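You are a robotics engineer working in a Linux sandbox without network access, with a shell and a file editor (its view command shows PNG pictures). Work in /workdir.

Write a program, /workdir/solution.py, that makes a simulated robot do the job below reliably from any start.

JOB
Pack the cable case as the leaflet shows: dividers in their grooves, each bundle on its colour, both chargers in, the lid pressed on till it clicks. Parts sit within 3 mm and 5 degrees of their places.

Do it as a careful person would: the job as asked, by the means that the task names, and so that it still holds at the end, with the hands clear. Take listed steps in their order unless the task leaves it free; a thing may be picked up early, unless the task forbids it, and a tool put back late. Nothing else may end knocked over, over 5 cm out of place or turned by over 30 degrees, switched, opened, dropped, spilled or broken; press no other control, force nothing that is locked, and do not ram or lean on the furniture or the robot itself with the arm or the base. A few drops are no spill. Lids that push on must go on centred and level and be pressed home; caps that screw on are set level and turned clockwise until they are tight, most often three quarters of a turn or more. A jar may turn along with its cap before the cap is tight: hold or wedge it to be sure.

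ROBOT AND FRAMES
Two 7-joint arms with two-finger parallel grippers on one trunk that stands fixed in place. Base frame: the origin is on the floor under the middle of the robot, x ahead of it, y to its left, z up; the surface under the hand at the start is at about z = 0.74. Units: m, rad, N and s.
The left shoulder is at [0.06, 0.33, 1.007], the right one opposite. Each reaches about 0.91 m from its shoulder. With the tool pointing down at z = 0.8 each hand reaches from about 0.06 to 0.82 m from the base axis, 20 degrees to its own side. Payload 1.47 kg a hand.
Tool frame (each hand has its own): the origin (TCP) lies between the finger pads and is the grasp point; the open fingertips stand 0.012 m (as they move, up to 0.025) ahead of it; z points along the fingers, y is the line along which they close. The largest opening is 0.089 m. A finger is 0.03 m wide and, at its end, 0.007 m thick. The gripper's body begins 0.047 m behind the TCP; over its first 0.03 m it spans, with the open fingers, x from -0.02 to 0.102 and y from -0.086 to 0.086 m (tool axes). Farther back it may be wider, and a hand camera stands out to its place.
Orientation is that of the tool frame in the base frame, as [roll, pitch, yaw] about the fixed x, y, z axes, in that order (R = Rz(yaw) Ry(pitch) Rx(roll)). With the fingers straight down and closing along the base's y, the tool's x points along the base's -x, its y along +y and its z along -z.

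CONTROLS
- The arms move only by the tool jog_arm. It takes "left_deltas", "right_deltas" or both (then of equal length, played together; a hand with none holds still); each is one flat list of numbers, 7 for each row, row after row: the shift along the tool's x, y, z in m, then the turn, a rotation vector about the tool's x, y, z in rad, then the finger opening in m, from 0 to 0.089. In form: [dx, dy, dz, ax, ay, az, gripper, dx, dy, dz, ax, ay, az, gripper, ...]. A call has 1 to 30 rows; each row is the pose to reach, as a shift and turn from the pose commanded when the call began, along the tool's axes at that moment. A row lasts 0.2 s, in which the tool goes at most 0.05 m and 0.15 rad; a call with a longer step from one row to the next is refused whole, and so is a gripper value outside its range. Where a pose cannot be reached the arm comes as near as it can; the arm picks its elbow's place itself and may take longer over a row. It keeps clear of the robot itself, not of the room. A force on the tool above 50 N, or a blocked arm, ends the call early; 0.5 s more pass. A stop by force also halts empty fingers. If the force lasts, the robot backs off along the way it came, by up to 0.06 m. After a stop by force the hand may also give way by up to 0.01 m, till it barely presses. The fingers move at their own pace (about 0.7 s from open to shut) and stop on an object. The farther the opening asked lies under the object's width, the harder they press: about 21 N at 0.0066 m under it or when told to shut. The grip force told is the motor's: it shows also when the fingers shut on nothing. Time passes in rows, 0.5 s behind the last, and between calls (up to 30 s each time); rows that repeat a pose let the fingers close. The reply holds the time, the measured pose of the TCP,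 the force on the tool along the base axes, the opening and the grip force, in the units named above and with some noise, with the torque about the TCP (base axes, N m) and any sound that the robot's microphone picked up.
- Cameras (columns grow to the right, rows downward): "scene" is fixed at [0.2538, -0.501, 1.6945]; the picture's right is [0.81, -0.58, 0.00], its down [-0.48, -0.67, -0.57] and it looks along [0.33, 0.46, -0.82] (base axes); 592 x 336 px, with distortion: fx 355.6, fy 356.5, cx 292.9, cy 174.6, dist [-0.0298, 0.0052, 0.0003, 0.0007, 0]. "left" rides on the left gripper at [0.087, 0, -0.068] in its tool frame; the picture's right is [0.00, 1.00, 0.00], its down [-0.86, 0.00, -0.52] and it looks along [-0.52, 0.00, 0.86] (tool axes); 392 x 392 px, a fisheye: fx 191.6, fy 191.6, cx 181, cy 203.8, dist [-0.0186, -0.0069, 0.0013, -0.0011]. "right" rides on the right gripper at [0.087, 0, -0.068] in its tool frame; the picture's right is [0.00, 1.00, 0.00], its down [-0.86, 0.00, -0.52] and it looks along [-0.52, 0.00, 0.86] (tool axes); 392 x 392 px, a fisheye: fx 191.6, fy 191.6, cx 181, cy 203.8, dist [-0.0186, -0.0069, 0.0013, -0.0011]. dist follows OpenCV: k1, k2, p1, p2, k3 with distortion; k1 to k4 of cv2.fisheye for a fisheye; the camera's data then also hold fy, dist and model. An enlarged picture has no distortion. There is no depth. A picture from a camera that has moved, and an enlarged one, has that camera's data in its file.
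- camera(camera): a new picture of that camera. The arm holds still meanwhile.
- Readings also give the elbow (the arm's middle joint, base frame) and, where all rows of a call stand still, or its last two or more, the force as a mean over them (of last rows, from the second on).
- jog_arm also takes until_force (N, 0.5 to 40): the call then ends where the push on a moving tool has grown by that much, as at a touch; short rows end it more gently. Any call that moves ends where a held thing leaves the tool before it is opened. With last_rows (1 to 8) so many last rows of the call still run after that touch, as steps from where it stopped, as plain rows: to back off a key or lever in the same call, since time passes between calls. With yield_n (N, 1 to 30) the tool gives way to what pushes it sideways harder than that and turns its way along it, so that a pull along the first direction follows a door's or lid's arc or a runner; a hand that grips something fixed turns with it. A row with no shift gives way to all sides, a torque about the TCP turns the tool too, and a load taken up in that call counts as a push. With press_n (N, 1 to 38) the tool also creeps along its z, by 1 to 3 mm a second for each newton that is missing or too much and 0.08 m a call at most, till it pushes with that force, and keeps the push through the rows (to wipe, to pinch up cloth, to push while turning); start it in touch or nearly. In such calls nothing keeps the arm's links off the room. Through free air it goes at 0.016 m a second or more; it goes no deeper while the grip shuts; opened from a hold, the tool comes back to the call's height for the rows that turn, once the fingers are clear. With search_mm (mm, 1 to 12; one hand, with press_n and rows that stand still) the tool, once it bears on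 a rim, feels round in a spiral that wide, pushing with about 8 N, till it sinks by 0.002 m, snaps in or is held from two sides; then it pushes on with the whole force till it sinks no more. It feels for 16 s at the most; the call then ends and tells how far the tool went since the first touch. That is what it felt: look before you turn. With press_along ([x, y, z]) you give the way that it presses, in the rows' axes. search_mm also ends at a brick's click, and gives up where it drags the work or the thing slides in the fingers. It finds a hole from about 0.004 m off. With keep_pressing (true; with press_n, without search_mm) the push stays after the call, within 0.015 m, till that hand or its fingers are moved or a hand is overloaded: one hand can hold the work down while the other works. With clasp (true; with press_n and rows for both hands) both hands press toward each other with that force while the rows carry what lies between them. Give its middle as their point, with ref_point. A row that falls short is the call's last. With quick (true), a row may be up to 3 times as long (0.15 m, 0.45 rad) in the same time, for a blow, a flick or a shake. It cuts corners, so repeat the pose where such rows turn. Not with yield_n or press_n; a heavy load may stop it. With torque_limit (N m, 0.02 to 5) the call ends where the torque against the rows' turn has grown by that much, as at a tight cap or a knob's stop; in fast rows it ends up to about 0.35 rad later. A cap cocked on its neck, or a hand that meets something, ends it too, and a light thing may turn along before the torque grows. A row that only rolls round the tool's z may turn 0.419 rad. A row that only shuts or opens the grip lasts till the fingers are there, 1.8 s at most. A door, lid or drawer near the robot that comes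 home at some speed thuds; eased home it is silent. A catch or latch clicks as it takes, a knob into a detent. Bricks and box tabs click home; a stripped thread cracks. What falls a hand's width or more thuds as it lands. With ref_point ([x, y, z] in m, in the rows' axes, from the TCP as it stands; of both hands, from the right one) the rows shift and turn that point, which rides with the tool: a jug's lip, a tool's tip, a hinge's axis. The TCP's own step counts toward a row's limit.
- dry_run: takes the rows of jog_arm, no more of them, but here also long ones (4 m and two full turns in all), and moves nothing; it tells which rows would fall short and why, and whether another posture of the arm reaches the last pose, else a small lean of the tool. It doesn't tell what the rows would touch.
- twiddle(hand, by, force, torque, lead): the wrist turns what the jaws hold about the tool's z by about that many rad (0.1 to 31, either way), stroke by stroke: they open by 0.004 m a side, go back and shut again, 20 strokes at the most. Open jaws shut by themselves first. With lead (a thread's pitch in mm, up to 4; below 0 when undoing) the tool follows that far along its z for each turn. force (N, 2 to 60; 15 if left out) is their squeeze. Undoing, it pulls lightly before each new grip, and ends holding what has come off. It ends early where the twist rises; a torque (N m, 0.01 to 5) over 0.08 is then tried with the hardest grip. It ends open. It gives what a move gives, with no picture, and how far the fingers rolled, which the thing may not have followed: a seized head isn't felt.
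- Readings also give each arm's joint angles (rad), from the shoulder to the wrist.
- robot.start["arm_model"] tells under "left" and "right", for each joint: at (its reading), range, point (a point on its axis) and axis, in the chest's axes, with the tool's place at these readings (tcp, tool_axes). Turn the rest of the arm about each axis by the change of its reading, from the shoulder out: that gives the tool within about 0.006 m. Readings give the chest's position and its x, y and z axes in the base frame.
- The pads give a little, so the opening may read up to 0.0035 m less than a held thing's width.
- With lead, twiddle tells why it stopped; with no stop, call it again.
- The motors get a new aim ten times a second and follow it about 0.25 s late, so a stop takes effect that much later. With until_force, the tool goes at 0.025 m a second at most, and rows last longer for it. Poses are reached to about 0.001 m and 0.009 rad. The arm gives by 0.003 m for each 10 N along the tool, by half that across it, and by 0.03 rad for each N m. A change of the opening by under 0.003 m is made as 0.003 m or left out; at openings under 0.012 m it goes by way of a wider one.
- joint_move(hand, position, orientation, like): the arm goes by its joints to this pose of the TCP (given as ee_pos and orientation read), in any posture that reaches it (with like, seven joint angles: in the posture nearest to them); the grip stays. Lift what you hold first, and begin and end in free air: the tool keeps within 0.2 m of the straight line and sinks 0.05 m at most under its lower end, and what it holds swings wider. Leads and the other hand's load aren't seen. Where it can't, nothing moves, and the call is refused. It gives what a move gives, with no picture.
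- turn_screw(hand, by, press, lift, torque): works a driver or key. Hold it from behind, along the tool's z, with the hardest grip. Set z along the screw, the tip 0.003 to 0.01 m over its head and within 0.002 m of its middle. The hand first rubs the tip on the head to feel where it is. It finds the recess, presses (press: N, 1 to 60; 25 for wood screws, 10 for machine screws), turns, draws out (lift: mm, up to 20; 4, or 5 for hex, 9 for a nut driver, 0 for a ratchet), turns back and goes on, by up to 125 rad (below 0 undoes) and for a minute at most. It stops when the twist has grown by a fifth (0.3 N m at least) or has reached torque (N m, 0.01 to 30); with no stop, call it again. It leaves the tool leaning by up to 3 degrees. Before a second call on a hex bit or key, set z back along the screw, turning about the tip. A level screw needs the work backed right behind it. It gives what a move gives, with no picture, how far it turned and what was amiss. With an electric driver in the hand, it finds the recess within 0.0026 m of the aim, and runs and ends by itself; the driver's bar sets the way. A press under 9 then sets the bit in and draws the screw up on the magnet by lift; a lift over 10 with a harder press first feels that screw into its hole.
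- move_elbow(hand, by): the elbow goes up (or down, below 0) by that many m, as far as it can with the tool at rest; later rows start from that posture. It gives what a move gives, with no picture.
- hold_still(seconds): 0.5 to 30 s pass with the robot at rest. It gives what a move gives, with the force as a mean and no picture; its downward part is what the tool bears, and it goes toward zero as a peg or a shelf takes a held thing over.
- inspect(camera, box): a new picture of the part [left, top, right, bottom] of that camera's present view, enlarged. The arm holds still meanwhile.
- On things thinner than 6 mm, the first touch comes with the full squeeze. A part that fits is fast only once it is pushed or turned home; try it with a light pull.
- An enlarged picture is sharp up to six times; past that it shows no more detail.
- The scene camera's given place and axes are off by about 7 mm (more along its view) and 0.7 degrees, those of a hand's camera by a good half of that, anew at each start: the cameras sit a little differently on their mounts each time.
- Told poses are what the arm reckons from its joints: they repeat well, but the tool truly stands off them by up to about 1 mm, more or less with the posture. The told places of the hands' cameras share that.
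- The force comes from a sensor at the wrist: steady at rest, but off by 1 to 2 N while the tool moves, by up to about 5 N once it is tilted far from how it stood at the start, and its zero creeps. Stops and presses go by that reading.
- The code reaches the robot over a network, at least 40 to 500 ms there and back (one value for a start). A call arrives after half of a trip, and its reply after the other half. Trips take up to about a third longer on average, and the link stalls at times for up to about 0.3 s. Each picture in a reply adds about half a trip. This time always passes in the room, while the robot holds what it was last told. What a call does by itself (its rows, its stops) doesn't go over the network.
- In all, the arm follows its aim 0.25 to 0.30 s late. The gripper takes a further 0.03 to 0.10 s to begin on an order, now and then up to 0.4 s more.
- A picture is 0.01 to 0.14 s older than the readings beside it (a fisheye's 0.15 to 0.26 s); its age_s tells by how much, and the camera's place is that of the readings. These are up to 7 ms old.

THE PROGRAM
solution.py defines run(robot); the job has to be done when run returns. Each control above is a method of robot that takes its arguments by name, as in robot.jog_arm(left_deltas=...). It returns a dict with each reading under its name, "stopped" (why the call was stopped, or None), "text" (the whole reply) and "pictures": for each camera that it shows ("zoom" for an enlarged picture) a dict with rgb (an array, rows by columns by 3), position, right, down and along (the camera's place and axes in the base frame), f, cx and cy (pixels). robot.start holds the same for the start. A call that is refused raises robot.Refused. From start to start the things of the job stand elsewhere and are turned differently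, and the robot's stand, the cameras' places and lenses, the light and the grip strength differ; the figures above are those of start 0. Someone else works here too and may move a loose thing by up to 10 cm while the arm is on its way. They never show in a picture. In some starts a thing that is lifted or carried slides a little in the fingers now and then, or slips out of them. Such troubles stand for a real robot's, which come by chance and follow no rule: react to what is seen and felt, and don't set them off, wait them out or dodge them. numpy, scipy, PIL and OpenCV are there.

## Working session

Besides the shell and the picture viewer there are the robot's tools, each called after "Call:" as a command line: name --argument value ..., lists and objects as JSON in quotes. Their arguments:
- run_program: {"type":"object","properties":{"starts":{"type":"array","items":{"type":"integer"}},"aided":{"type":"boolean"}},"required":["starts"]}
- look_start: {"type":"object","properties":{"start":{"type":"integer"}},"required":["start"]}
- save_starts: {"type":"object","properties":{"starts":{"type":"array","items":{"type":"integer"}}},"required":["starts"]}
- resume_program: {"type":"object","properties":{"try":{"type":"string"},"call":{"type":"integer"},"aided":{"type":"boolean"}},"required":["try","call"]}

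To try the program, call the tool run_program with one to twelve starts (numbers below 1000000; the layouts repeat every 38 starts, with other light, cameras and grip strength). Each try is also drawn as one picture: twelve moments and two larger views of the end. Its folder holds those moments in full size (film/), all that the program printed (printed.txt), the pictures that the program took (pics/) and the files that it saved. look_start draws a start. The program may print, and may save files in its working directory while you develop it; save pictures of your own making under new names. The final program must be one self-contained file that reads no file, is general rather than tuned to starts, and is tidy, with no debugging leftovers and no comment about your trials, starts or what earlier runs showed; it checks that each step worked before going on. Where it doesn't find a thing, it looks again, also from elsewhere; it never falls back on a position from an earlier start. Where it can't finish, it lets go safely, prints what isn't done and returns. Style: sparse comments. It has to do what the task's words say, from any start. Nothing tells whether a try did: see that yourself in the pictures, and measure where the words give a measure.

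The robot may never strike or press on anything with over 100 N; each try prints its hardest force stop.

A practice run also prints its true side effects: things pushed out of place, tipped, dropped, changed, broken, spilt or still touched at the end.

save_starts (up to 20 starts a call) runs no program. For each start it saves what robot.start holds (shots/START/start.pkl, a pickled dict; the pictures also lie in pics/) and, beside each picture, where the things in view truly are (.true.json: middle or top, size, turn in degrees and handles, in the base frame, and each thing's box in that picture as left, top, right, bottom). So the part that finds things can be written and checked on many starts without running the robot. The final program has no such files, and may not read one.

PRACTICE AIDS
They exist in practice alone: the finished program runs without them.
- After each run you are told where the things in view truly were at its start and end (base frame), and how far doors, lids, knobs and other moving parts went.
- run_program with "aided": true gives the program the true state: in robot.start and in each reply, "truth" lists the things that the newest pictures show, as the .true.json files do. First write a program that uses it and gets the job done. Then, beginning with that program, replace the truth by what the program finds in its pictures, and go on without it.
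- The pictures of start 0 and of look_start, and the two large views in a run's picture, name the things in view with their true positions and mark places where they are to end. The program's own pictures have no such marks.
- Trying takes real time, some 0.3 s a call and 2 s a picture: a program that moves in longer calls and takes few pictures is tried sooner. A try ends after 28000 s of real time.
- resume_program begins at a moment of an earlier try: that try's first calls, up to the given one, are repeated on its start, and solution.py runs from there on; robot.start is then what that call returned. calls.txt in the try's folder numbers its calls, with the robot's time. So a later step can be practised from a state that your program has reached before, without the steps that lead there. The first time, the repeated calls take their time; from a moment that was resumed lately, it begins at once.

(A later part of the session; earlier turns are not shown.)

```bash
cd /workdir && cat src/p_job.py
```

```text
# The work place.

LOOKOUTS = np.array([(0.05, -0.275), (-0.08, -0.24), (0.15, -0.22), (0.15, 0), (-0.1, 0), (0.08, 0.31), (-0.06, 0.3),
                     (0.12, 0.42)])
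ROLLS = (0, 4, -4, 8, -8, 12, -12, 17, -17)
HALF_TURNS = (np.eye(4), turn(z=np.pi))


@dataclass
class Jaws:
    """The opening to come with, the readings of a good grip, and by how much the fingers may land early."""

    gap: float
    least: float
    most: float
    slack: float = 0.0

    def hold(self, opening):
        return self.least < opening < self.most


@dataclass
class Grasp:
    """How a thing is taken: hold is the tool's pose in its frame, seat its goal in the case's frame."""

    thing: np.ndarray
    hold: np.ndarray
    seat: np.ndarray
    jaws: Jaws
    arm: Arm = None

    @property
    def tool(self):
        return self.thing @ self.hold

    @property
    def carried(self):
        return self.arm.tool @ inv(self.hold)


def pinches(spot, yaws, leans, rolls=(0,), width=0.0):
    """Holds at a spot, the best first."""
    pairs = sorted(itertools.product(leans, rolls), key=lambda pair: leans.index(pair[0]) + abs(pair[1]) / 3)
    return [pinch(spot, yaw, lean * DEG, roll * DEG, width) for lean, roll in pairs for yaw in yaws]


def touches(spot):
    return pinches(spot, np.arange(4) * np.pi / 2, (0, 10, 20, 30))


def first(options):
    return next((option for option in options if option is not None), None)


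class Bench:
    """Looking, reaching and gripping at the work place."""

    def __init__(self, robot):
        self.robot = robot
        self.arms = [Arm(robot, side, self.has_room) for side in ("left", "right")]
        self.case = self.origin = self.grasp = self.lost = None
        self.outline = case_outline()
        self.retrying = False
        self.seated, self.blocked = [], []

    def nearest(self, point):
        return sorted(self.arms, key=lambda arm: norm(arm.shoulder - point))

    def use(self, arm):
        """Sends the other arm home."""
        for other in self.arms:
            if other is not arm and distance(other.aim, other.home) > 0.01:
                other.travel(other.home)
        self.case = level((*self.case[:2, 3], arm.height), yaw_of(self.case))

    def has_room(self, points):
        """Whether points are clear of the leaflet and the wall."""
        if self.origin is None:
            return True
        x, y, z = apply(inv(self.origin), points).T
        return (x < 0.273 + 0.55 * z).all() and (y < 0.54).all()

    def inspect(self, point, away, radius=None, sides=(0.0,), arm=None):
        """The arm that looked at a point from above, and its view for each step to the side."""
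        for lean, arm in itertools.product((11, 21, 31, 41, 51, 1), [arm] if arm else self.nearest(point)[:1]):
            poses = [arm.vantage(point, away, lean * DEG) @ shift(y=side) for side in sides]
            if arm.reaches(*poses):
                self.use(arm)
                arm.gap, views = 0.0, []
                for pose in poses:
                    arm.travel(pose)
                    views.append(arm.look(point, radius) if radius else arm.look())
                return arm, views
        raise Setback("a place could not be looked at")

    def off_limits(self, chart):
        """The cells beside the work place and those of the case or, after a setback, of what is seated in it."""
        x, y, _ = np.moveaxis(apply(inv(self.origin), chart.points), -1, 0)
        cells = [x > 0.268, y < -0.388, y > 0.535]
        if self.retrying:
            return np.any(cells + [chart.covered_by(apply(self.case, part)) for part in self.seated], axis=0)
        return np.any(cells + [over_case(chart, self.case)], axis=0)

    def survey(self, expected, height, pitch):
        """Yields a chart from one lookout after another; after a setback the first shows the case."""
        lookouts = sorted(LOOKOUTS, key=lambda lookout: norm(lookout - expected))
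        for x, y in [(0, 0)] * self.retrying + lookouts:
            arm, (view,) = self.inspect(apply(self.origin, (x, y, 0)), 0.27)
            yield Chart(view, self.origin @ shift(0.01, y, arm.height - self.origin[2, 3] + height), 0.27, 0.28, pitch)

    def stereo(self, point, radius):
        return self.inspect(point, 0.175, radius, (0.045, -0.045))[1]

    def free_places(self):
        """Yields poses on the bare table in front of the board."""
        view = self.inspect(apply(self.origin, (-0.15, 0, 0)), 0.27)[1][0]
        for y in (0, 0.06, -0.06, 0.12, -0.12, 0.18, -0.18):
            spot = self.origin @ shift(-0.15, y, TABLE - self.origin[2, 3]) @ turn(z=np.pi / 2)
            chart = Chart(view, spot, 0.08, 0.045, 3 * MM)
            red, green, blue = chart.rgb[chart.seen].T
            if chart.seen.mean() > 0.8 and ((red > green) & (green > 1.15 * blue) & (blue > 0.35 * red)).mean() > 0.99:
                yield from (spot @ turn(z=yaw * DEG) for yaw in (0, 180, 25, -25, 155, -155))

    def find_case(self, arm):
        for x, y in ((0, 0), (-0.05, 0.1), (-0.05, -0.1)):
            if self.grasp:
                arm.rise(0.04)
                view = arm.look()
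            else:
                view = self.inspect(apply(self.origin, (x, y, 0)), 0.29, arm=arm)[1][0]
            rough = spot_case(view, arm.height)
            if rough is not None and (case := fit_case(view, rough, self.outline, 14 * MM)) is not None:
                self.case = case
                return
        raise Setback("the case was not found")

    def hover(self, arm, pose_on_case):
        """Goes to a pose over the case, wherever that now stands, and returns the view from there."""
        for _ in range(4):
            if not arm.reaches(self.case @ pose_on_case):
                raise Setback("the case is out of reach")
            (arm.carry if self.grasp else arm.travel)(self.case @ pose_on_case)
            view = arm.look()
            before, case = self.case, fit_case(view, self.case, self.outline, 7 * MM)
            if case is None:
                self.find_case(arm)
                continue
            self.case = case
            if distance(before, case) < 4 * MM:
                return view
        raise Setback("the case could not be sighted")

    def prepare(self):
        views = [arm.view(arm.picture) for arm in self.arms]
        for arm in self.arms:
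            arm.swing(arm.home)
        looks = itertools.chain(views, (arm.look() for arm in self.arms))
        self.case = first(spot_case(view, self.arms[0].height) for view in looks)
        if self.case is None:
            raise Setback("the case was not found")
        self.origin = self.case
        for arm in self.arms:
            self.persist(self.calibrate, arm)
        self.origin = self.case

    def calibrate(self, arm):
        """Finds the case's height by touch, then the camera's mount from several views of the case."""
        self.use(arm)
        arm.gap, arm.mount = 0.0, arm.told_mount
        outward = np.r_[(place_of(self.case) - arm.shoulder)[:2], 0]
        station = place_of(self.case) - outward * max(0, 1 - 0.62 / norm(outward)) + (0, 0, 0.15)
        bearing, views = arm.bearing(shift(*station)), []
        for side, twist in ((0.08, 0), (0, -2), (0, 0), (0, 2), (-0.08, 0)):
            arm.travel(level(station, bearing) @ shift(y=side) @ hand(twist))
            views.append(arm.look())
        pose = spot_case(views[2], arm.height)
        if pose is None:
            raise Setback("the case was not found")
        self.case = pose = slide_to_edges(views[2], pose, self.outline, 14 * MM, 0.07, 2 * MM)
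        floors = [pinch(pose @ shift(-0.01, LANES[colour], FLOOR)) for colour in (3, 2, 1, 4, 0)]
        floor = next(filter(arm.reaches, floors), floors[-1])
        arm.travel(raised(floor, 0.045))
        if not arm.feel(raised(floor, 0.012), pace=4 * MM) or arm.feel(raised(floor, -0.012)):
            raise Setback("the case's floor was not felt")
        height = apply(arm.tool, (0, 0, finger_length(0) - 0.6 * MM))[2] - FLOOR
        views.append(arm.look())
        arm.rise(0.03)
        spread = (10 * MM, 10 * MM, 0.2 * MM, 0.001, 0.001, 0.03)
        reaches = np.array([9, 7, 5, 3, 2, 1.5, 1, 1]) * MM
        pose, mount, share = fit(views, raised(pose, height - pose[2, 3]), self.outline, spread, reaches,
                                 (5 * MM,) * 3 + (0.008,) * 3)
        if share < 0.6:
            raise Setback("the views of the case disagree")
        arm.mount, arm.height, self.case = arm.mount @ mount, height, level((*pose[:2, 3], height), yaw_of(pose))

    def suits(self, arm, grasp):
        """Whether an arm can both take a thing and seat it, with a grip that has not just failed."""
        tips = grasp.tool @ shift(z=finger_length(0))
        if any(distance(tips, tried) < 0.011 and abs(tips[:3, 1] @ tried[:3, 1]) > 0.9 for tried in self.blocked):
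            return False
        return arm.reaches(grasp.tool, spare=6 * MM) and arm.reaches(self.case @ grasp.seat @ grasp.hold, spare=0.03)

    def plan(self, grasps):
        """The first of the grasps that suits an arm, or None."""
        return first(replace(grasp, arm=arm) for grasp in grasps
                     for arm in self.nearest(place_of(grasp.thing)) if self.suits(arm, grasp))

    def take(self, grasp, sight):
        """Takes a thing. sight(arm, pose) gives its pose as seen from just above it, or None."""
        arm, jaws = grasp.arm, grasp.jaws
        self.use(arm)
        self.blocked.append(grasp.tool @ shift(z=finger_length(0)))
        arm.gap = jaws.gap
        for _ in range(3):
            arm.travel(backed(grasp.tool, 0.04))
            seen = sight(arm, grasp.thing)
            if seen is None or not arm.reaches(seen @ grasp.hold):
                raise Blocked("it is no longer where it was")
            grasp.thing = seen
            if distance(arm.aim, backed(grasp.tool, 0.04)) < 5 * MM:
                break
        else:
            raise Blocked("it could not be sighted")
        arm.move(backed(grasp.tool, 0.04))
        if not arm.feel(grasp.tool, force=4, pace=2.5 * MM):
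            early = distance(arm.tool, grasp.tool)
            arm.move(backed(arm.tool, MM))
            if early > jaws.slack:
                arm.move(backed(grasp.tool, 0.04))
                raise Blocked("the fingers met something")
            grasp.thing = arm.aim @ inv(grasp.hold)
        arm.grip(0.0)
        if not jaws.hold(width := arm.opening):
            arm.grip(jaws.gap)
            raise Blocked(f"the grip read {width:.4f} m")
        self.grasp = grasp
        arm.move(backed(grasp.tool, 0.012), backed(grasp.tool, 0.045), pace=0.012)
        if not jaws.hold(arm.opening):
            raise Blocked("it slipped while it was lifted")
        self.blocked.clear()

    def release(self, gap):
        self.grasp.arm.grip(gap)
        self.grasp = None

    def put_down(self, place):
        arm, goal = self.grasp.arm, place @ self.grasp.hold
        arm.carry(raised(goal, 0.025))
        arm.feel(raised(goal, -4 * MM), pace=1.5 * MM)
        self.release(self.grasp.jaws.gap)
        arm.move(backed(arm.aim, 0.05), pace=0.015)

    def set_aside(self, thing, holds, jaws, sight, places):
        """Moves a thing to one of the places, and returns that."""
        places = list(itertools.islice(places, 6))
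        grasp = self.plan(Grasp(thing, hold, inv(self.case) @ place, jaws) for hold in holds for place in places)
        if grasp is None:
            raise Setback("it lies out of reach")
        place = self.case @ grasp.seat
        self.take(grasp, sight)
        self.put_down(place)
        return place

    def meeting(self, grasps):
        """A thing's pose in mid-air at which two arms can hold it, each from its own side, or None."""
        def awkwardness(pose):
            return max((pose @ grasp.hold)[:3, 2] @ (-0.3, np.sign(grasp.arm.shoulder[1]), 0.8) for grasp in grasps)

        angles = np.arange(0, 360, 15) * DEG
        poses = [level((0.41, 0, TABLE + 0.15), yaw) @ turn(x=roll) for yaw in angles for roll in angles]
        return first(pose for pose in sorted(poses, key=awkwardness)[:16] if all(
            grasp.arm.posture(pose @ grasp.hold @ shift(z=-back)) is not None for grasp in grasps for back in (0, 0.1)
        ))

    def turn_over(self, pairs, sight):
        """Takes a thing by one grasp of a pair and passes it to the other hand. Returns that hand's grasp, or None."""
        for pair, arms in itertools.product(pairs, itertools.permutations(self.arms)):
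            giving, taking = (replace(grasp, arm=arm) for grasp, arm in zip(pair, arms))
            if all(map(self.suits, arms, pair)) and (meeting := self.meeting((giving, taking))) is not None:
                break
        else:
            return None
        giver, taker = arms
        self.take(giving, sight)
        giver.carry(raised(self.case @ giving.seat @ giving.hold, 0.15))
        giver.swing(meeting @ giving.hold)
        taker.gap = taking.jaws.gap
        taker.swing(meeting @ taking.hold @ shift(z=-0.1))
        taker.move(meeting @ taking.hold @ shift(z=-0.04))
        if taker.feel(meeting @ taking.hold, force=4, pace=2.5 * MM):
            taker.grip(0.0)
        passed = taker.gap == 0 and taking.jaws.hold(taker.opening)
        self.grasp, idle = (taking, giving) if passed else (giving, taking)
        idle.arm.grip(idle.jaws.gap)
        idle.arm.move(idle.arm.aim @ shift(z=-0.1), pace=0.015)
        idle.arm.swing(idle.arm.home)
        self.grasp.arm.swing(raised(taking.tool if passed else self.case @ giving.seat @ giving.hold, 0.15))
        if not passed:
            raise Setback("the other hand missed it")
        return taking

    def poke(self, poses, force, gap=0.0, beyond=4 * MM):
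        """Brings the tool down on the case to the handiest of the poses. Returns the arm and how far above it rests."""
        def effort(option):
            return norm(change_of(inv(option[0].aim) @ option[1]) * (10, 10, 10, 1, 1, 1))

        options = sorted(itertools.product(self.arms, [self.case @ pose for pose in poses]), key=effort)
        if (option := first(option for option in options if option[0].reaches(option[1]))) is None:
            raise Setback("the case is out of reach")
        arm, goal = option
        self.use(arm)
        arm.gap = gap
        arm.travel(raised(goal, 0.028))
        if arm.feel(raised(goal, 0.005), force, pace=2.5 * MM):
            arm.feel(raised(goal, -beyond - force * 0.4 * MM), force)
        return arm, arm.tool[2, 3] - goal[2, 3] + 0.6 * MM

    def is_seated(self, top):
        """Presses on a part, to feel whether its top is where it should be."""
        arm, height = self.poke(touches(top), 7)
        arm.rise(0.035)
        note('poke', round(height * 1000, 1))
        return abs(height) < 2 * MM

    def probe(self, arm, stroke, offsets, force=3.0):
        """Tries stroke(offset), a pose above an opening and one in it, until the way is free."""
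        for offset in offsets:
            above, inside = stroke(offset)
            arm.move(above, pace=6 * MM)
            if arm.feel(inside, force):
                return offset
        arm.move(above, pace=6 * MM)
        raise Setback("it did not go in")

    def recover(self):
        """Puts what is held back where it came from and raises the hands."""
        if (grasp := self.grasp) and grasp.arm.opening < 1.2 * MM:
            self.lost = grasp.carried
        elif grasp:
            with suppress(Setback):
                self.put_down(grasp.thing)
            grasp.arm.grip(grasp.jaws.gap)
        self.grasp = None
        for arm in self.arms:
            with suppress(Setback):
                arm.move(aloft(arm.aim), pace=0.01)

    def persist(self, action, *arguments, tries=7):
        self.retrying, self.blocked = False, []
        for remaining in reversed(range(tries)):
            try:
                return action(*arguments)
            except (Setback, self.robot.Refused) as trouble:
                print(f"{action.__name__}: {trouble}")
                self.recover()
                self.retrying = True
                if not isinstance(trouble, Blocked):
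                    self.blocked.clear()
                if not remaining:
                    raise Setback(str(trouble)) from trouble
```

```bash
cd /workdir && cat src/q_pack.py
```

```text
# The job.

HELD = (3 * MM, 0.5 * MM, 1.5 * MM, 0.004, 0.03, 0.01)
FACES, EDGES = Jaws(0.016, 0.0015, 0.0045), Jaws(0.042, 0.026, 0.034, slack=0.006)
PLUG, WAIST, COIL = Jaws(0.021, 0.0095, 0.013), Jaws(0.038, 0.015, 0.033), Jaws(0.048, 0.015, 0.036)
SIDES, SIDES_ASKEW = Jaws(0.046, 0.034, 0.038), Jaws(0.052, 0.034, 0.043)
HANDLE, HANDLE_ASKEW = Jaws(0.034, 0.014, 0.018), Jaws(0.046, 0.014, 0.023, slack=0.025)


class Packer(Bench):
    """The steps of the leaflet."""

    def __init__(self, robot):
        super().__init__(robot)
        self.standing = []

    def set_divider(self, groove):
        seat = shift(0, GROOVES[groove], FLOOR)
        if self.retrying:
            self.find_case(self.nearest(place_of(self.case))[0])
        if not (self.retrying and self.is_seated(raised(seat, DIVIDER_TOP))):
            self.insert_divider(self.take_divider(seat))
            if not self.is_seated(raised(seat, DIVIDER_TOP)):
                raise Setback("the divider is not down in its grooves")
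        self.outline = case_outline(range(groove, 4))
        self.seated.append(apply(seat, DIVIDER + 2.5 * MM * np.sign(DIVIDER)))

    def examine_divider(self, centre):
        return measure_divider(self.stereo(centre, 0.1), centre, self.off_limits)

    def loose_dividers(self):
        """Yields the dividers that lie on the case, then those that stand, then those that lie elsewhere."""
        charts = self.survey((0.05, -0.275), 34 * MM, MM)
        for chart in itertools.islice(charts, int(self.retrying)):
            for box, _, _ in divider_blobs(chart, self.off_limits(chart)):
                if (np.abs(apply(inv(self.case), place_of(box))[:2]) < (0.08, 0.165)).all():
                    yield self.examine_divider(place_of(box))
        while self.standing:
            yield self.standing.pop(0)
        for chart in charts:
            self.standing = list(standing_dividers(chart, self.off_limits(chart)))
            while self.standing:
                yield self.standing.pop(0)
            for box, _, _ in divider_blobs(chart, self.off_limits(chart)):
                yield self.examine_divider(place_of(box))

    def take_divider(self, seat):
        def sight(arm, pose):
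            return sight_divider(arm.look(apply(pose, (0.03, 0, DIVIDER_TOP)), 0.06), pose, 10 * MM)

        for divider in self.loose_dividers():
            if divider is None:
                continue
            if tilt_of(divider) > 40 * DEG:
                return self.pick_up_divider(divider, seat)
            if grasp := self.plan(Grasp(divider @ end, hold, seat @ way, FACES)
                                  for hold in pinches(shift(-0.004, 0, 0.013), (0,), (15, 22, 8, 30, 0))
                                  for end in HALF_TURNS for way in HALF_TURNS):
                self.take(grasp, sight)
                return grasp
        raise Setback("no divider was found")

    def pick_up_divider(self, divider, seat):
        """One hand takes a fallen divider by its edges, and the other takes it from there by its faces."""
        def sight(arm, pose):
            upright = upright_of(pose)
            view = arm.look(apply(pose, (0, 0, DIVIDER_TOP / 2)), 0.085)
            seen = refine(view, pose @ inv(upright), plate_outline, 7 * MM, LYING, 0.45)
            return None if seen is None else seen @ upright

        def by_edges(x, yaw, lean=0, roll=0):
            return pinch(shift(x, 0, -3 * MM), yaw, lean * DEG, roll * DEG, DIVIDER_TOP)

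        def pairs(plate):
            by_faces = pinch(shift(0.004, 0, 0.013), 0, 15 * DEG)
            for place, end, upright, way in itertools.product(places[:4], HALF_TURNS, UPRIGHTS, HALF_TURNS):
                lying = inv(self.case) @ place @ upright
                yield (Grasp(plate @ end @ upright, inv(upright) @ by_edges(-0.05, np.pi), lying, EDGES),
                       Grasp(place, by_faces, seat @ way, FACES))

        places = list(self.free_places())
        for _ in range(2):
            upright = upright_of(divider)
            plate = divider @ inv(upright)
            if tilt_of(plate) < 5 * DEG and (grasp := self.turn_over(pairs(plate), sight)):
                return grasp
            holds = [inv(upright) @ by_edges(x, yaw, lean, roll) for lean, roll in itertools.product((0, 8), (0, 5, -5))
                     for x in (0, 0.025, -0.025, 0.05, -0.05) for yaw in (0, np.pi)]
            place = self.set_aside(divider, holds, EDGES, sight, (raised(place @ upright, 2 * MM) for place in places))
            if (divider := self.examine_divider(apply(place, (0, 0, DIVIDER_TOP / 2)))) is None:
                break
        raise Setback("the fallen divider could not be stood up")

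    def insert_divider(self, grasp):
        """Puts the end under the camera into its groove, swings the other end in and lowers both."""
        arm, slope, depth = grasp.arm, 4.5 * DEG, 5.5 * MM

        def pose(sunk, tilt, along, side=0.0, swing=0.0):
            corner = self.case @ grasp.seat @ shift(DIVIDER_END + along, side, RIM - FLOOR - sunk)
            return corner @ turn(z=-swing / (2 * DIVIDER_END)) @ turn(y=tilt) @ shift(-DIVIDER_END) @ grasp.hold

        self.hover(arm, inv(self.case) @ pose(-0.012, slope, 0))
        view = arm.look(apply(grasp.carried, (0.045, 0, DIVIDER_TOP)), 0.04)
        if (seen := sight_divider(view, grasp.carried, 8 * MM)) is None:
            raise Setback("the divider was not seen in the fingers")
        seen = fit([view], seen, divider_outline, (0.2 * MM, MM, 0, 0.002, 0, 0.01), np.array([1.5, 1, 0.8]) * MM)[0]
        grasp.hold, unloaded = inv(seen) @ arm.tool, arm.support
        side = self.probe(arm, lambda side: [pose(sunk, slope, -1.2 * MM, side) for sunk in (-3 * MM, depth)],
                          np.array([0, 0.5, -0.5, 0.1, 1, -1, -0.2, 1.5, -1.5]) * MM)
        tilt = 3.3 * DEG
        for attempt, swing in enumerate(np.array([0, 0.9, -0.9, 1.8, -1.8, 0.9, -0.9, 2.7, -2.7]) * MM):
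            along = min(0.2 + 0.25 * attempt, 1.2) * MM
            arm.follow([pose(depth, tilt, along, side, swing)])
            if arm.support < unloaded + 2 and arm.feel(pose(depth, 0, along, side, swing), force=2.5):
                if arm.support < unloaded + 1.2:
                    break
            tilt = tilt_of(arm.aim @ inv(grasp.hold)) + (arm.support - unloaded - 2.5) * 0.15 * DEG
        else:
            raise Setback("the divider did not find its second groove")
        floor = raised(arm.aim, depth - (RIM - FLOOR))
        arm.feel(raised(floor, 4 * MM), force=6, pace=2.5 * MM)
        arm.feel(raised(floor, -3 * MM), force=6)
        self.release(0.014)
        arm.rise(0.046)

    def lay_bundle(self, colour):
        if self.retrying:
            self.find_case(self.nearest(place_of(self.case))[0])
        if not self.retrying or self.examine_lane(colour) is None:
            self.lower_bundle(self.take_bundle(colour), colour)
        self.centre_bundle(colour)

    def examine_lane(self, colour):
        seat, views = shift(0, LANES[colour], FLOOR), []
        middle = apply(seat, (-0.003, 0, 0.018))
        self.use(arm := self.nearest(apply(self.case, middle))[0])
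        arm.gap = 0.0
        above = inv(self.case) @ arm.vantage(apply(self.case, middle), 0.15, 11 * DEG)
        self.hover(arm, shift(y=0.033) @ above)
        views.append(arm.look(apply(self.case, middle), 0.066))
        arm.move(self.case @ shift(y=-0.033) @ above)
        views.append(arm.look(apply(self.case, middle), 0.066))
        return bundle_in_lane(views, self.case @ seat, colour)

    def examine_bundle(self, colour, centre):
        return measure_bundle(self.stereo(centre, 0.08), colour, centre, self.off_limits)

    def take_bundle(self, colour):
        seat, tip = shift(0, LANES[colour], FLOOR), TIPS[colour]

        def by_plug(bundle):
            """Only the fingers' lower corners take the plug, so that they fit into the lane."""
            for lean in np.array([30, 25, 35, 20, 40]) * DEG:
                corner = tip[0] - 0.7 * MM + 0.02 * (lean - 30 * DEG)
                hold = pinch(shift(corner + 0.015 * np.cos(lean), 0.85 * tip[1], tip[2] - 5.9 * MM), 0, lean)
                yield Grasp(bundle, hold, seat, PLUG)

        def sight(arm, pose):
            points = apply(pose, [tip, FAR[colour], (0, 0, 0.014)])
            view = arm.look(points[2], 0.072)
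            if (trace := trace_bundle(view, colour, points[2], self.off_limits)) is None:
                return None
            seen = bundle_pose(colour, at_height(view, trace[0], points[0, 2]), at_height(view, trace[2], points[1, 2]), pose)
            if distance(seen, pose) > 6 * MM:
                return None
            return sight_bundle(view, seen, colour, 4 * MM) if tilt_of(pose) < 45 * DEG else seen

        bundle = first(self.examine_bundle(colour, place_of(box))
                       for chart in self.survey((0.08, 0.31), 16 * MM, 1.3 * MM)
                       for _, box in bundle_blobs(chart, colour, self.off_limits(chart)))
        for _ in range(4):
            if bundle is None:
                raise Setback(f"the {COLOURS[colour]} bundle was not found")
            if tilt_of(bundle) < 22 * DEG and (grasp := self.plan(by_plug(bundle))):
                self.take(grasp, sight)
                return grasp
            places = list(itertools.islice((place for place in self.free_places() if self.plan(by_plug(place))), 6))
            topside = shift(z=0.014) @ turn(x=-roll_of(bundle)) @ shift(z=-0.014)
            pairs = ((Grasp(bundle, topside @ pinch(shift(giving, 0, 0.006), np.pi * (giving < 0), 0, 0, 0.03),
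                            inv(self.case) @ spot @ inv(topside), COIL),
                      Grasp(place, pinch(shift(taking, 0, 0.006), np.pi * (taking < 0), 0, 0, 0.03),
                            inv(self.case) @ place, COIL))
                     for giving, taking in ((0.036, -0.022), (-0.024, 0.034)) for spot in places[:2] for place in places)
            if tilt_of(bundle) > 45 * DEG and (grasp := self.turn_over(pairs, sight)):
                self.put_down(place := grasp.thing)
            else:
                holds = [topside @ hold for x in (0.0055, 0.034, -0.024)
                         for hold in pinches(shift(x, 0, 0.007), (0, np.pi), (0, 10, 20, 30), ROLLS)]
                place = self.set_aside(bundle, holds, WAIST, sight, (place @ inv(topside) for place in places))
            bundle = self.examine_bundle(colour, apply(place, (0, 0, 0.014)))
        raise Setback("the bundle does not come to lie well")

    def lower_bundle(self, grasp, colour):
        arm, tip = grasp.arm, TIPS[colour]
        beside = np.clip(LANES[colour] + 0.092 * np.sign(arm.shoulder[1]), -0.15, 0.22)
        arm.carry(self.case @ shift(0, beside, RIM + 0.014) @ grasp.hold)
        carried = grasp.carried
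        view = arm.look(apply(carried, (0, 0, 0.015)), 0.068)
        chart = Chart(view, carried @ shift(z=0.015), 0.08, 0.04, 0.7 * MM)
        blob, _ = next(bundle_blobs(chart, colour, ~chart.within(carried, 0.075, 0.032)), (None, None))
        if blob is None:
            raise Setback("the bundle was not seen in the fingers")
        seen = bundle_pose(colour, apply(carried, tip), chart.middle(blob & (chart.x > 2 * MM)))
        note('bundle', change_of(inv(carried) @ seen)[[0, 1, 5]] * 1000)
        hold = inv(seen) @ arm.tool
        corner, back = apply(hold, [(-0.015, 0, 0.025), (-0.015, 0, 0.008)])
        squeeze = corner[1] - np.clip(corner[1], -0.8 * MM, 0.8 * MM)
        goal = (grasp.seat @ shift(0.015 + np.clip(-0.063 - back[0], 0, 2 * MM), 0, 0.5 * MM)
                @ turn(z=squeeze / 0.063) @ shift(-0.015) @ hold)
        self.hover(arm, raised(goal, 0.046))
        self.probe(arm, lambda offset: [self.case @ shift(*offset, z) @ goal for z in (0.036, 0.009)],
                   np.array([(0, 0), (0.8, 0), (0.5, 0.8), (0.5, -0.8), (1.6, 0)]) * MM)
        arm.feel(raised(arm.aim, -0.009), force=6)
        self.release(arm.opening + 2.6 * MM)
        arm.rise(0.016, pace=4 * MM)
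        arm.gap = 0.03
        arm.rise(0.03)

    def centre_bundle(self, colour):
        """Looks at a bundle in its lane and, where it is rolled or off its place, corrects that with the fingertips."""
        seat = shift(0, LANES[colour], FLOOR)
        for _ in range(7):
            if (error := self.examine_lane(colour)) is None:
                raise Setback("the bundle is not in its lane")
            middle, yaw, roll = apply(error, (0, 0, 0.015)) * (1, 1, 0), yaw_of(error), roll_of(error)
            loop = apply(error, FAR[colour])
            note('lane', colour, np.r_[middle[:2] * 1000, yaw / DEG, roll / DEG].round(1))
            if abs(roll) > 7 * DEG:
                spot = shift(loop[0] + 0.013, np.clip(loop[1] + 0.009 * np.sign(roll), -0.007, 0.007),
                             STRANDS[colour, int(roll < 0)])
                arm, _ = self.poke(pinches(seat @ spot, (0,), (20, 30)), 4, beyond=0)
            elif norm(middle) > 2.2 * MM or abs(yaw) > 4 * DEG:
                spot = shift(loop[0] - 0.007, np.clip(loop[1], -3 * MM, 3 * MM), 0.023)
                arm, _ = self.poke(pinches(seat @ spot, (0, np.pi), (0, 8)), 3, gap=0.01)
                home = self.case @ seat @ turn(z=-yaw) @ shift(*-middle) @ inv(self.case @ seat)
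                arm.drag(home @ arm.aim, 4)
            else:
                return
            arm.rise(0.035)
        raise Setback("the bundle does not stay on its place")

    def seat_charger(self, pocket):
        seat = shift(0, BAY, FLOOR) @ HALF_TURNS[pocket] @ shift(-0.0393)
        if self.retrying:
            self.find_case(self.nearest(place_of(self.case))[0])
        if not (self.retrying and self.is_seated(raised(seat, CHARGER_TOP))):
            self.lower_charger(self.take_charger(seat))
            if not self.is_seated(raised(seat, CHARGER_TOP)):
                raise Setback("the charger is not down in its pocket")
        self.seated = [apply(seat, CHARGER + 3 * MM * np.sign(CHARGER))]

    def take_charger(self, seat):
        def holds(leans, rolls=(0,), x=0.001):
            return pinches(shift(x, 0, 0.012), (0, np.pi), leans, rolls, 0.036)

        def plan(charger, leans=(0, 10, 20)):
            return self.plan(Grasp(charger, hold, seat, SIDES) for hold in holds(leans))

        def examine(centre):
            return measure_charger(self.stereo(centre, 0.06), centre, self.off_limits)

        def sight(arm, pose):
            view = arm.look(apply(pose, (0, 0, 0.012)), 0.05)
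            return refine(view, pose, charger_outline, 7 * MM, (3 * MM, 3 * MM, MM, 0.03, 0.03, 0.05), 0.6)

        charger = first(examine(place_of(box)) for chart in self.survey((0.05, -0.275), 16 * MM, 1.5 * MM)
                        for box in charger_blobs(chart, self.off_limits(chart)))
        for _ in range(3):
            if charger is None:
                raise Setback("no charger was found")
            if grasp := plan(charger):
                self.take(grasp, sight)
                return grasp
            askew = [hold for x in (0.001, 0.016, -0.014) for hold in holds((0, 10, 20, 30), ROLLS, x)]
            places = (place for place in self.free_places() if plan(place, (0,)))
            charger = examine(apply(self.set_aside(charger, askew, SIDES_ASKEW, sight, places), (0, 0, 0.016)))
        raise Setback("the charger does not come to lie well")

    def lower_charger(self, grasp):
        arm = grasp.arm
        self.hover(arm, raised(grasp.seat @ grasp.hold, 0.04))
        view = arm.look(apply(grasp.carried, (0, 0, 0.012)), 0.045)
        seen = refine(view, grasp.carried, charger_outline, 2 * MM, HELD, 0.5)
        if seen is None:
            raise Setback("the charger was not seen in the fingers")
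        grasp.hold = inv(seen) @ arm.tool
        goal = self.case @ grasp.seat @ grasp.hold
        arm.move(raised(goal, 0.036))
        arm.feel(raised(goal, 0.021), pace=3 * MM)
        offsets = np.array([(0, 0), (0, 0.6), (0, -0.6), (0.8, 0), (-0.8, 0), (0.8, 1), (-0.8, -1), (0.8, -1), (-0.8, 1)])
        self.probe(arm, lambda offset: [shift(*offset, z) @ goal for z in (0.02, 3 * MM)], offsets * MM)
        arm.feel(raised(arm.aim, -7 * MM), force=4)
        width = arm.opening
        for slack in (1.7, 2.0, 2.3):
            arm.grip(0.0)
            arm.grip(width + slack * MM)
            if arm.squeeze < 1.5:
                break
        self.grasp = None
        arm.rise(0.016, pace=3 * MM)
        arm.gap = 0.046
        arm.rise(0.03)

    def take_lid(self):
        seat, handle = shift(z=RIM) @ turn(z=np.pi / 2), shift(z=LID_TOP + 2 * MM)

        def plan(lid, leans=(10, 0, 20, 30)):
            ways = [way for way in HALF_TURNS if lid[:3, 0] @ (self.case @ seat @ way)[:3, 0] > -0.1]
            return self.plan(Grasp(lid @ end, hold, seat @ way @ end, HANDLE)
                             for hold in pinches(handle, (0,), leans) for end in HALF_TURNS for way in ways)

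        def sight(arm, pose):
            view = arm.look()
            seen = refine(view, raised(pose, arm.height - pose[2, 3]), lid_outline, 10 * MM, LYING, 0.5)
            return seen if seen is not None and fit([view], seen, lid_ends, (0,) * 6, [1.5 * MM])[2] > 0.25 else None

        def set_aside(lid, sight):
            way = np.sign(lid[:3, 0] @ self.case[:3, 1])
            places = [self.origin @ shift(0.166, y) @ turn(z=way * np.pi / 2) for y in (0, 0.11, -0.11, 0.16, -0.16)]
            holds = pinches(handle, (0, np.pi), (10, 0, 20, 30, 40), ROLLS)
            return self.set_aside(lid, holds, HANDLE_ASKEW, sight, (place for place in places if plan(place, (10, 20))))

        lost, self.lost = self.lost, None
        if lost is not None and apply(inv(self.case), place_of(lost))[0] < 0.148:
            set_aside(level((*lost[:2, 3], self.case[2, 3] + 0.014), yaw_of(lost)), lambda arm, pose: pose)
        for _ in range(2):
            lid = first(lid for chart in self.survey((0.15, 0), LID_TOP, 2 * MM)
                        for lid in lid_blobs(chart, self.off_limits(chart) | over_case(chart, self.case)))
            if lid is None:
                raise Setback("the lid was not found")
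            if grasp := plan(lid):
                self.take(grasp, sight)
                return grasp
            set_aside(lid, sight)
        raise Setback("the lid does not come to lie well")

    def fit_lid(self):
        """Hooks the lid over one corner of the case, lays it down and presses. Returns whether it clicked."""
        grasp = self.take_lid()
        arm = grasp.arm
        arm.move(raised(grasp.tool, 0.012))
        seen = refine(arm.look(), grasp.carried, lid_outline, 2 * MM, (3 * MM, MM, MM, 0.05, 0.01, 0.01), 0.45)
        if seen is None:
            raise Setback("the lid was not seen in the fingers")
        grasp.hold = inv(seen) @ arm.tool

        def pose(sunk, tilt, gap):
            corner = grasp.seat @ shift(*LID_HALF + gap, -sunk)
            return corner @ turn(-3 * DEG * tilt, 1.2 * DEG * tilt) @ shift(*-LID_HALF) @ grasp.hold

        self.hover(arm, pose(-0.025, 0, 0))
        depth = 4.5 * MM
        self.probe(arm, lambda gap: [self.case @ pose(sunk, 1, gap) for sunk in (-4 * MM, depth)], (2.5 * MM, 4 * MM))
        self.probe(arm, lambda gap: [self.case @ pose(depth, tilt, gap) for tilt in (1, 0)],
                   np.array([-1.2, -2, -3]) * MM, force=4)
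        top = arm.aim
        for travel in (0.012, 0.02, 0.028):
            arm.feel(raised(top, -travel), force=35, pace=2 * MM)
            if clicked := arm.heard_click():
                break
        arm.follow([arm.tool])
        self.release(HANDLE.gap)
        arm.rise(0.06)
        return clicked

    def press_lid(self):
        for y in (0.06, -0.06, 0.12, -0.12):
            arm, _ = self.poke(touches(shift(0, y, RIM + 4 * MM)), 36, beyond=0.012)
            clicked = arm.heard_click()
            arm.rise(0.07)
            if clicked:
                return
        raise Setback("the lid did not click")

    def close_lid(self):
        if not self.persist(self.fit_lid):
            self.persist(self.press_lid, tries=2)

    def review(self):
        """Where something has fallen, it may have shifted the bundles."""
        self.seated = []
        if self.lost is not None:
            for colour in range(5):
                self.persist(self.centre_bundle, colour)
        self.lost = None

    def pack(self):
        self.prepare()
        for groove in reversed(range(4)):
            self.persist(self.set_divider, groove)
        self.outline, self.seated, self.lost = case_outline(range(4), patches=False), [], None
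        for colour in reversed(range(5)):
            self.persist(self.lay_bundle, colour)
        self.review()
        for pocket in range(2):
            self.persist(self.seat_charger, pocket)
        self.review()
        self.close_lid()
        for arm in self.arms:
            arm.travel(arm.home)
```

```bash
cd /workdir && cat build.sh dev/rec.py dev/run.py dev/resume.py dev/x4.py dev/tr.sh dev/load.py; cat /tmp/t5.py; cat /tmp/t34.py
```

```text
#!/bin/bash
cd /workdir; cat src/*.py "$@" > solution.py; python3 -c "import ast;ast.parse(open('solution.py').read())"; wc -l solution.py


import pickle, sys, traceback
np.set_printoptions(precision=2, suppress=True, linewidth=200)
class Recorder:
    def __init__(s, robot):
        s.r, s.start, s.Refused, s.log, s.last, s.n, s.arms, s.tag = robot, robot.start, robot.Refused, [], robot.start, 0, {}, None
    def __getattr__(s, name):
        def call(**kw):
            s.n += 1
            r = getattr(s.r, name)(**kw); s.last = {**s.last, **r}
            if name in ('camera', 'inspect'):
                h = kw['camera']; p = dict(r['pictures']['zoom' if name == 'inspect' else h])
                p['rgb'] = cv2.imencode('.png', p['rgb'])[1]
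                stack = [f.name for f in traceback.extract_stack()[:-1]]
                e = dict(n=s.n, side=h, pic=p, stack=stack[stack.index('run') + 1:] if 'run' in stack else stack, truth=r.get('truth'), clock=s.last['clock'], tag=s.tag)
                if h != 'scene':
                    T = s.arms[h].tool
                    e.update(tool=T, opening=s.arms[h].opening, mount=s.arms[h].mount, height=getattr(s.arms[h], 'height', None), case=s.job.case)
                s.log.append(e)
            return r
        return call
    def things(s, name): return [t for t in s.last['truth'] if t['name'] == name]
    def dump(s): pickle.dump(s.log, open('log.pkl', 'wb'))
    def attach(s, job):
        s.job = job; s.arms = {a.side: a for a in job.arms}
class Watch(Recorder):
    """Logs the true state: slides in the hand, stops, results."""
    ref = None
    def __getattr__(s, name):
        inner = Recorder.__getattr__(s, name)
        def call(**kw):
            r = inner(**kw); g = s.job.grasp if 'job' in s.__dict__ else None
            if name in ('jog_arm', 'joint_move'):
                h = kw.get('hand') or ('left' if 'left_deltas' in kw else 'right')
                T = shift(*r[h + '_ee_pos']); T[:3, :3] = Rotation.from_euler('xyz', r[h + '_orientation']).as_matrix()
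                heard = [l for l in r['text'].split('\n') if 'heard' in l]
                s.trace.write(f"{s.n} t{r['clock']} {[f.name for f in traceback.extract_stack()[:-1] if f.name not in ('follow','call','persist','pack','run','<module>')][-3:]} {h} {(apply(inv(s.job.case), place_of(T)) * 1000).round(1) if s.job.case is not None else ''} F{r[h + '_force']} el{r[h + '_elbow'][1]:.2f},{r[h + '_joint angles'][2]:.1f} op{r[h + '_opening']} g{r[h + '_grip_force']} {(r['stopped'] or '').replace('the force on the tool changed by as much as was asked','TOUCH').split(';')[0]} {heard or ''}\n")
                if r['stopped'] and 'as much as was asked' not in r['stopped']: print('  #', s.n, r['stopped'][:90])
                extra = [l for l in r['text'].split('\n') if l.split(':')[0] not in r and 'heard' not in l and 'stopped' not in l]
                if extra: s.trace.write(f'      X {extra}\n')
                if heard and 'snap' not in heard[0]: print('  #', s.n, heard)
                if g and r.get('truth'):
                    c = apply(T @ inv(g.hold), (0, 0, 0.013)); t = min([t for t in r['truth'] if 'yaw' in t] or [dict(centre=(0,0,0),name='',yaw=0,tilt=0)], key=lambda t: norm(c - t['centre']) + (t['name'] in ('cable case', 'green work board')))
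                    p = apply(inv(T), t['centre']) * 1000
                    s.trace.write(f"      {t['name']} in tool {p.round(1)} yaw {t['yaw']} tilt {t['tilt']}\n")
                    if s.ref is None or s.ref[0] is not g: s.ref = [g, p, 0]
                    s.ref[2] += 1
                    if norm(p - s.ref[1]) > 4.6:
                        if s.ref[2] > 1: print('  # slid', s.n, t['name'], (p - s.ref[1]).round(0), 'tilt', t['tilt'], 'op', r[h + '_opening'])
                        s.ref[1] = p
            return r
        return call
def verdict(truth):
    """Errors of the parts from their places, in the true case's frame."""
    c = [t for t in truth if t['name'] == 'cable case']
    if not c: c = [t for t in truth if t['name'] == 'case lid']
    if not c: return 'no case'
    c = c[0]; yaw = (c['yaw'] + 180) % 180 - 90; C = level((*c['centre'][:2], 0.748), np.radians(yaw)); out = []
    for t in truth:
        if 'yaw' not in t: continue
        p = apply(inv(C), t['centre']) * 1000; a = t['yaw'] - yaw
        if abs(p[0]) > 75 or abs(p[1]) > 160: continue
        if t['name'] == 'case divider': d = p - (0, GROOVES[np.abs(GROOVES * 1000 - p[1]).argmin()] * 1000, 19.5); a = (a + 90) % 180 - 90
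        elif t['name'] == 'cable bundle': d = p - (0, LANES[np.abs(LANES * 1000 - p[1]).argmin()] * 1000, 17)
        elif t['name'] == 'travel charger': d = p - (31 * np.sign(p[0]), BAY * 1000, 15.3); a = (a - 90 * np.sign(p[0]) + 180) % 360 - 180
        elif t['name'] == 'case lid': d = p - (0, 0, 43); a = a % 180 - 90
        else: continue
        out.append(f"{t['name'].split()[1][:3]}({d[0]:.0f},{d[1]:.0f},{d[2]:.0f},{a:.0f},t{t['tilt']})" + ('!!' if norm(d) > 2.9 or abs(a) > 4 or t['tilt'] > 4 else '') if norm(d) > 2.2 or abs(a) > 3 or t['tilt'] > 3 else '')
    return f"{len(out)}: " + ' '.join(filter(None, out)).replace('-0,', '0,')
def note(*a): W.trace.write('   note ' + ' '.join(map(str, a)) + '\n')
def run(robot):
    global W
    W = R = Watch(robot); R.trace = open('trace.txt', 'w'); job = Packer(R); R.attach(job)
    probe = job.probe
    rec = job.recover
    def recover(*a): print('  # at', R.n); return rec(*a)
    job.recover = recover
    def counted(arm, stroke, offsets, force=3.0):
        n = R.n; r = probe(arm, stroke, offsets, force); R.trace.write(f'   probe {(R.n - n) // 2}\n'); R.probes.append((R.n - n) // 2); return r
    job.probe = counted; R.probes = []
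    try: MAIN(job, R)
    except Setback as e: print('GAVE UP', e)
    finally:
        R.dump(); R.trace.close(); print('probes', ''.join(map(str, R.probes)))
        if R.last.get('truth'): print(verdict(R.r.camera(camera='scene')['truth']))
def MAIN(job, R): job.pack()
def resumed(robot, run, call, k):
    """Job state for a resumed try."""
    import os
    base = pickle.load(open(f'/workdir/shots/{k}/start.pkl', 'rb')); L = [e for e in pickle.load(open(f'/workdir/runs/{run}/log.pkl', 'rb')) if e['n'] <= call + 1]
    global W
    W = R = Watch(robot); R.trace = open('trace.txt', 'w'); now = robot.start; R.start = base
    job = Packer(R); R.attach(job); R.n = call
    now = robot.hold_still(seconds=0.5)
    for a in job.arms:
        e = [e for e in L if e['side'] == a.side][-1]; a.mount, a.height = e['mount'], e['height']
        a.note(now); a.aim = a.tool; a.gap = 0.0 if a.squeeze > 5 else a.opening
    job.case = L[-1]['case']; job.origin = [e for e in L if 'calibrate' not in e['stack']][0]['case']
    return job, R
def run(robot):
    job, R = resumed(robot, *RESUME)
    try: MAIN(job, R)
    except Setback as e: print('GAVE UP', e)
    finally:
        R.dump(); R.trace.close(); print(verdict(R.r.camera(camera='scene')['truth']))
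RESUME = ('031_start3', 382, 3)
def MAIN(job, R):
    global note
    job.outline = case_outline(range(4), patches=False)
    def state(c):
        p = apply(job.case, (0, LANES[c], 0.017)); t = min(R.things('cable bundle'), key=lambda t: norm(p - t['centre']))
        return f"{(apply(inv(job.case), t['centre']) * 1000 - (0, LANES[c] * 1000, 17)).round(1)[:2]} y{t['yaw'] - yaw_of(job.case) / DEG:.0f} t{t['tilt']}"
    def note(*a): print(*a, 'true', state(a[1]))
    for c in (2, 0, 1, 3, 4):
        try:
            job.centre_bundle(c)
            if c == 4: a, _ = job.poke(pinches(shift(-0.022, LANES[c], FLOOR + 0.021), (0,), (20,)), 8, 0.014)
            else:
                a, _ = job.poke(pinches(shift(0.022, LANES[c], FLOOR + 0.023), (0,), (0,)), 3, 0.01)
                a.drag(shift(*np.array([(-3, 3), (4, 0), (2, -4), (-2, -4)][c]) * MM) @ twisted(a.aim, (0, 5, 0, -4)[c] * DEG), 4)
            a.rise(0.035); print('disturbed')
            job.centre_bundle(c)
        except Setback as e: print(e)
#!/bin/bash
# tr.sh run from to
awk -v a=$2 -v b=$3 '/^[0-9]/{n=$1} n>=a && n<=b' $(ls -d /workdir/runs/$1 2>/dev/null || ls -d /workdir/runs/$1* | head -1)/trace.txt | sed -e "s/[\']//g" -e 's/stopped in row/row/' -e 's/ (\(left\|right\) hand)//' -e 's/\[[a-zA-Z_]*, \([a-z_]*\), \([a-z_]*\)\]/\1.\2/' | awk '/^[0-9]/{printf "\n%s",$0;next}{sub(/^ +(case |cable |travel )?/," | ");sub(/in tool /,"");printf "%s",$0}END{print ""}' | tr -s ' ' | cut -c1-200
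import pickle,json,time,glob,sys,os
for _f in sorted(glob.glob('/workdir/src/*.py')): exec(compile(open(_f).read(),_f,'exec'))
from PIL import Image
np.set_printoptions(precision=2,suppress=True,linewidth=200)
def things(s):
    T=json.load(open(f'/workdir/shots/{s}/pics/000_scene.true.json'))['things']
    for h in('left','right'):
        for t in json.load(open(f'/workdir/shots/{s}/pics/000_{h}.true.json'))['things']:
            if not any(u['centre']==t['centre'] for u in T): T.append(t)
    return T
def show(im,name='/tmp/a.png'): Image.fromarray(np.clip(im,0,255).astype(np.uint8)).save(name)
def sheet(ims,cols,name='/tmp/a.png'):
    h=max(i.shape[0] for i in ims); w=max(i.shape[1] for i in ims); out=np.zeros((h*((len(ims)+cols-1)//cols),w*cols,3),np.uint8)
    for k,i in enumerate(ims): out[k//cols*h:k//cols*h+i.shape[0],k%cols*w:k%cols*w+i.shape[1]]=np.clip(i,0,255)
    show(out,name)
def log(run):
    L=pickle.load(open(sorted(glob.glob(f'/workdir/runs/{run}*/log.pkl'),key=len)[0],'rb'))
    for e in L:
        e['pic']['rgb']=cv2.imdecode(e['pic']['rgb'],1); e['kind']=e['tag'][0] if isinstance(e['tag'],tuple) else e['tag']
    return L
NOMINAL=frame((0.08655,0,-0.068),[(0,1,0),(-0.8557,0,-0.5174),(-0.5174,0,0.8557)])
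def view_of(e,mount=None):
    m=e['mount'] if mount is None else mount
    return View(e['pic'],e['tool'],e['opening'],m if norm(m[:3,3])>0.05 else NOMINAL@m)
def lit(im,g=0.7): return (255*(np.clip(im,0,255)/255)**g).astype(np.uint8)
def label(im,t): im=im.copy(); cv2.putText(im,str(t),(2,12),0,0.42,(255,255,0)); return im
def dots(im,uv,c=(255,0,255),k=1):
    for u in uv: cv2.circle(im,tuple(int(round((a+.5)*k-.5)) for a in u),0,c,-1)
    return im
RUNS=['020_start%d'%s for s in (4,8,12,23,27,29,35,66,70)]
def true_pose(t,d=0): return level((*t['centre'][:2],t['centre'][2]-t['size'][2]/2),np.radians(t['yaw']+d))
exec(open('/workdir/dev/load.py').read())
class Fake:
    Refused=KeyError
    def __init__(s,k): s.start=pickle.load(open(f'/workdir/shots/{k}/start.pkl','rb'))
def setup(k):
    job=Packer(Fake(k)); T=things(k); c=[t for t in T if t['name']=='cable case'][0]
    job.case=job.origin=level((*c['centre'][:2],0.748),0); return job,T
exec(open('/workdir/dev/load.py').read())
D=pickle.load(open('/tmp/lanes.pkl','rb'))
_b=bundle_roll
def bundle_roll(*a):
    global last; last=_b(*a); return last
for c in range(5):
  o=[]
  for d in sorted(D,key=lambda d:d['t']['tilt']):
    if d['c']==c:
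        e=bundle_in_lane(d['V'],d['seat'],c); o.append(f"t{d['t']['tilt']}:{last[0]/DEG:.0f}/{last[1]*1000:.1f}"+('N' if e is None else ''))
  print(COLOURS[c],*o)
```

```bash
cd /workdir && for d in runs/036*; do echo == $d; cut -c1-160 $d/printed.txt | head -20; done; python3 /tmp/t34.py
```

```text
== runs/036_start12
lay_bundle: the left arm fell short
  # at 180
lay_bundle: it is no longer where it was
  # at 308
lay_bundle: it is no longer where it was
  # at 346
lay_bundle: it is no longer where it was
  # at 383
lay_bundle: it lies out of reach
  # at 417
lay_bundle: it is no longer where it was
  # at 454
lay_bundle: it is no longer where it was
  # at 491
lay_bundle: it is no longer where it was
  # at 528
GAVE UP it is no longer where it was
probes 111111
6: 
== runs/036_start23
  # slid 86 case divider [-3.  0.  4.] tilt 6 op 0.0027
lay_bundle: the left arm has no way there
  # at 204
lay_bundle: the left arm has no way there
  # at 234
lay_bundle: the left arm has no way there
  # at 264
lay_bundle: the left arm has no way there
  # at 294
lay_bundle: the left arm has no way there
  # at 324
lay_bundle: the left arm has no way there
  # at 354
lay_bundle: the left arm has no way there
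  # at 384
GAVE UP the left arm has no way there
probes 11111
5: 
== runs/036_start28
lay_bundle: it is no longer where it was
  # at 310
  # slid 356 cable bundle [-11.  -0. 104.] tilt 77 op 0.0
  # slid 357 cable bundle [ -1.  -0. -60.] tilt 77 op 0.0476
  # slid 358 cable bundle [  0.  -0. -40.] tilt 77 op 0.0476
  # slid 361 cable bundle [  0.   0. 100.] tilt 77 op 0.048
  # slid 362 cable bundle [240. 113. 100.] tilt 0 op 0.048
  # slid 364 cable bundle [-252. -112. -196.] tilt 62 op 0.0316
lay_bundle: the bundle does not stay on its place
  # at 497
lay_bundle: the bundle does not stay on its place
  # at 601
lay_bundle: the bundle does not stay on its place
  # at 703
lay_bundle: the bundle does not stay on its place
  # at 807
lay_bundle: the bundle does not stay on its place
  # at 911
lay_bundle: the bundle does not stay on its place
  # at 1013
== runs/036_start3
lay_bundle: it is no longer where it was
  # at 270
lay_bundle: it is no longer where it was
  # at 316
lay_bundle: it is no longer where it was
  # at 394
lay_bundle: it is no longer where it was
  # at 437
lay_bundle: it is no longer where it was
  # at 476
lay_bundle: it lies out of reach
  # at 508
lay_bundle: it is no longer where it was
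  # at 547
GAVE UP it is no longer where it was
probes 113111
6: 
== runs/036_start35
calibrate: the right arm has no way there
  # at 26
calibrate: the right arm has no way there
  # at 28
calibrate: the right arm has no way there
  # at 30
calibrate: the right arm has no way there
  # at 32
calibrate: the right arm has no way there
  # at 34
calibrate: the right arm has no way there
  # at 36
calibrate: the right arm has no way there
  # at 38
GAVE UP the right arm has no way there
probes 
0: 
== runs/036_start4
lay_bundle: it is no longer where it was
  # at 277
lay_bundle: it is no longer where it was
  # at 315
lay_bundle: it is no longer where it was
  # at 353
lay_bundle: it lies out of reach
  # at 388
lay_bundle: it is no longer where it was
  # at 426
lay_bundle: it is no longer where it was
  # at 464
lay_bundle: it is no longer where it was
  # at 502
GAVE UP it is no longer where it was
probes 111111
1: lid(0,0,-29,0,t0)!!
purple t0:0/0.6 t0:0/0.3 t0:0/1.2 t0:1/0.6
blue t0:-1/0.1 t0:-1/0.6 t0:-2/0.4 t0:-2/0.1 t0:-2/1.3 t0:-2/0.7
green t0:0/0.6 t0:2/1.3 t0:-1/-0.8 t0:-2/1.3 t6:9/2.4 t16:13/0.1 t16:15/1.6
yellow t0:-1/-0.1 t0:1/0.7 t0:-4/1.9 t0:-1/3.1 t0:-5/1.1 t0:-4/1.3 t0:-1/2.7 t0:-4/2.9
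red t0:4/0.1 t0:-2/1.0 t0:-2/1.3 t0:1/0.4 t0:1/0.7 t0:1/0.7 t0:-2/-0.2 t0:-1/0.7 t12:-10/1.5 t13:-13/1.8
```

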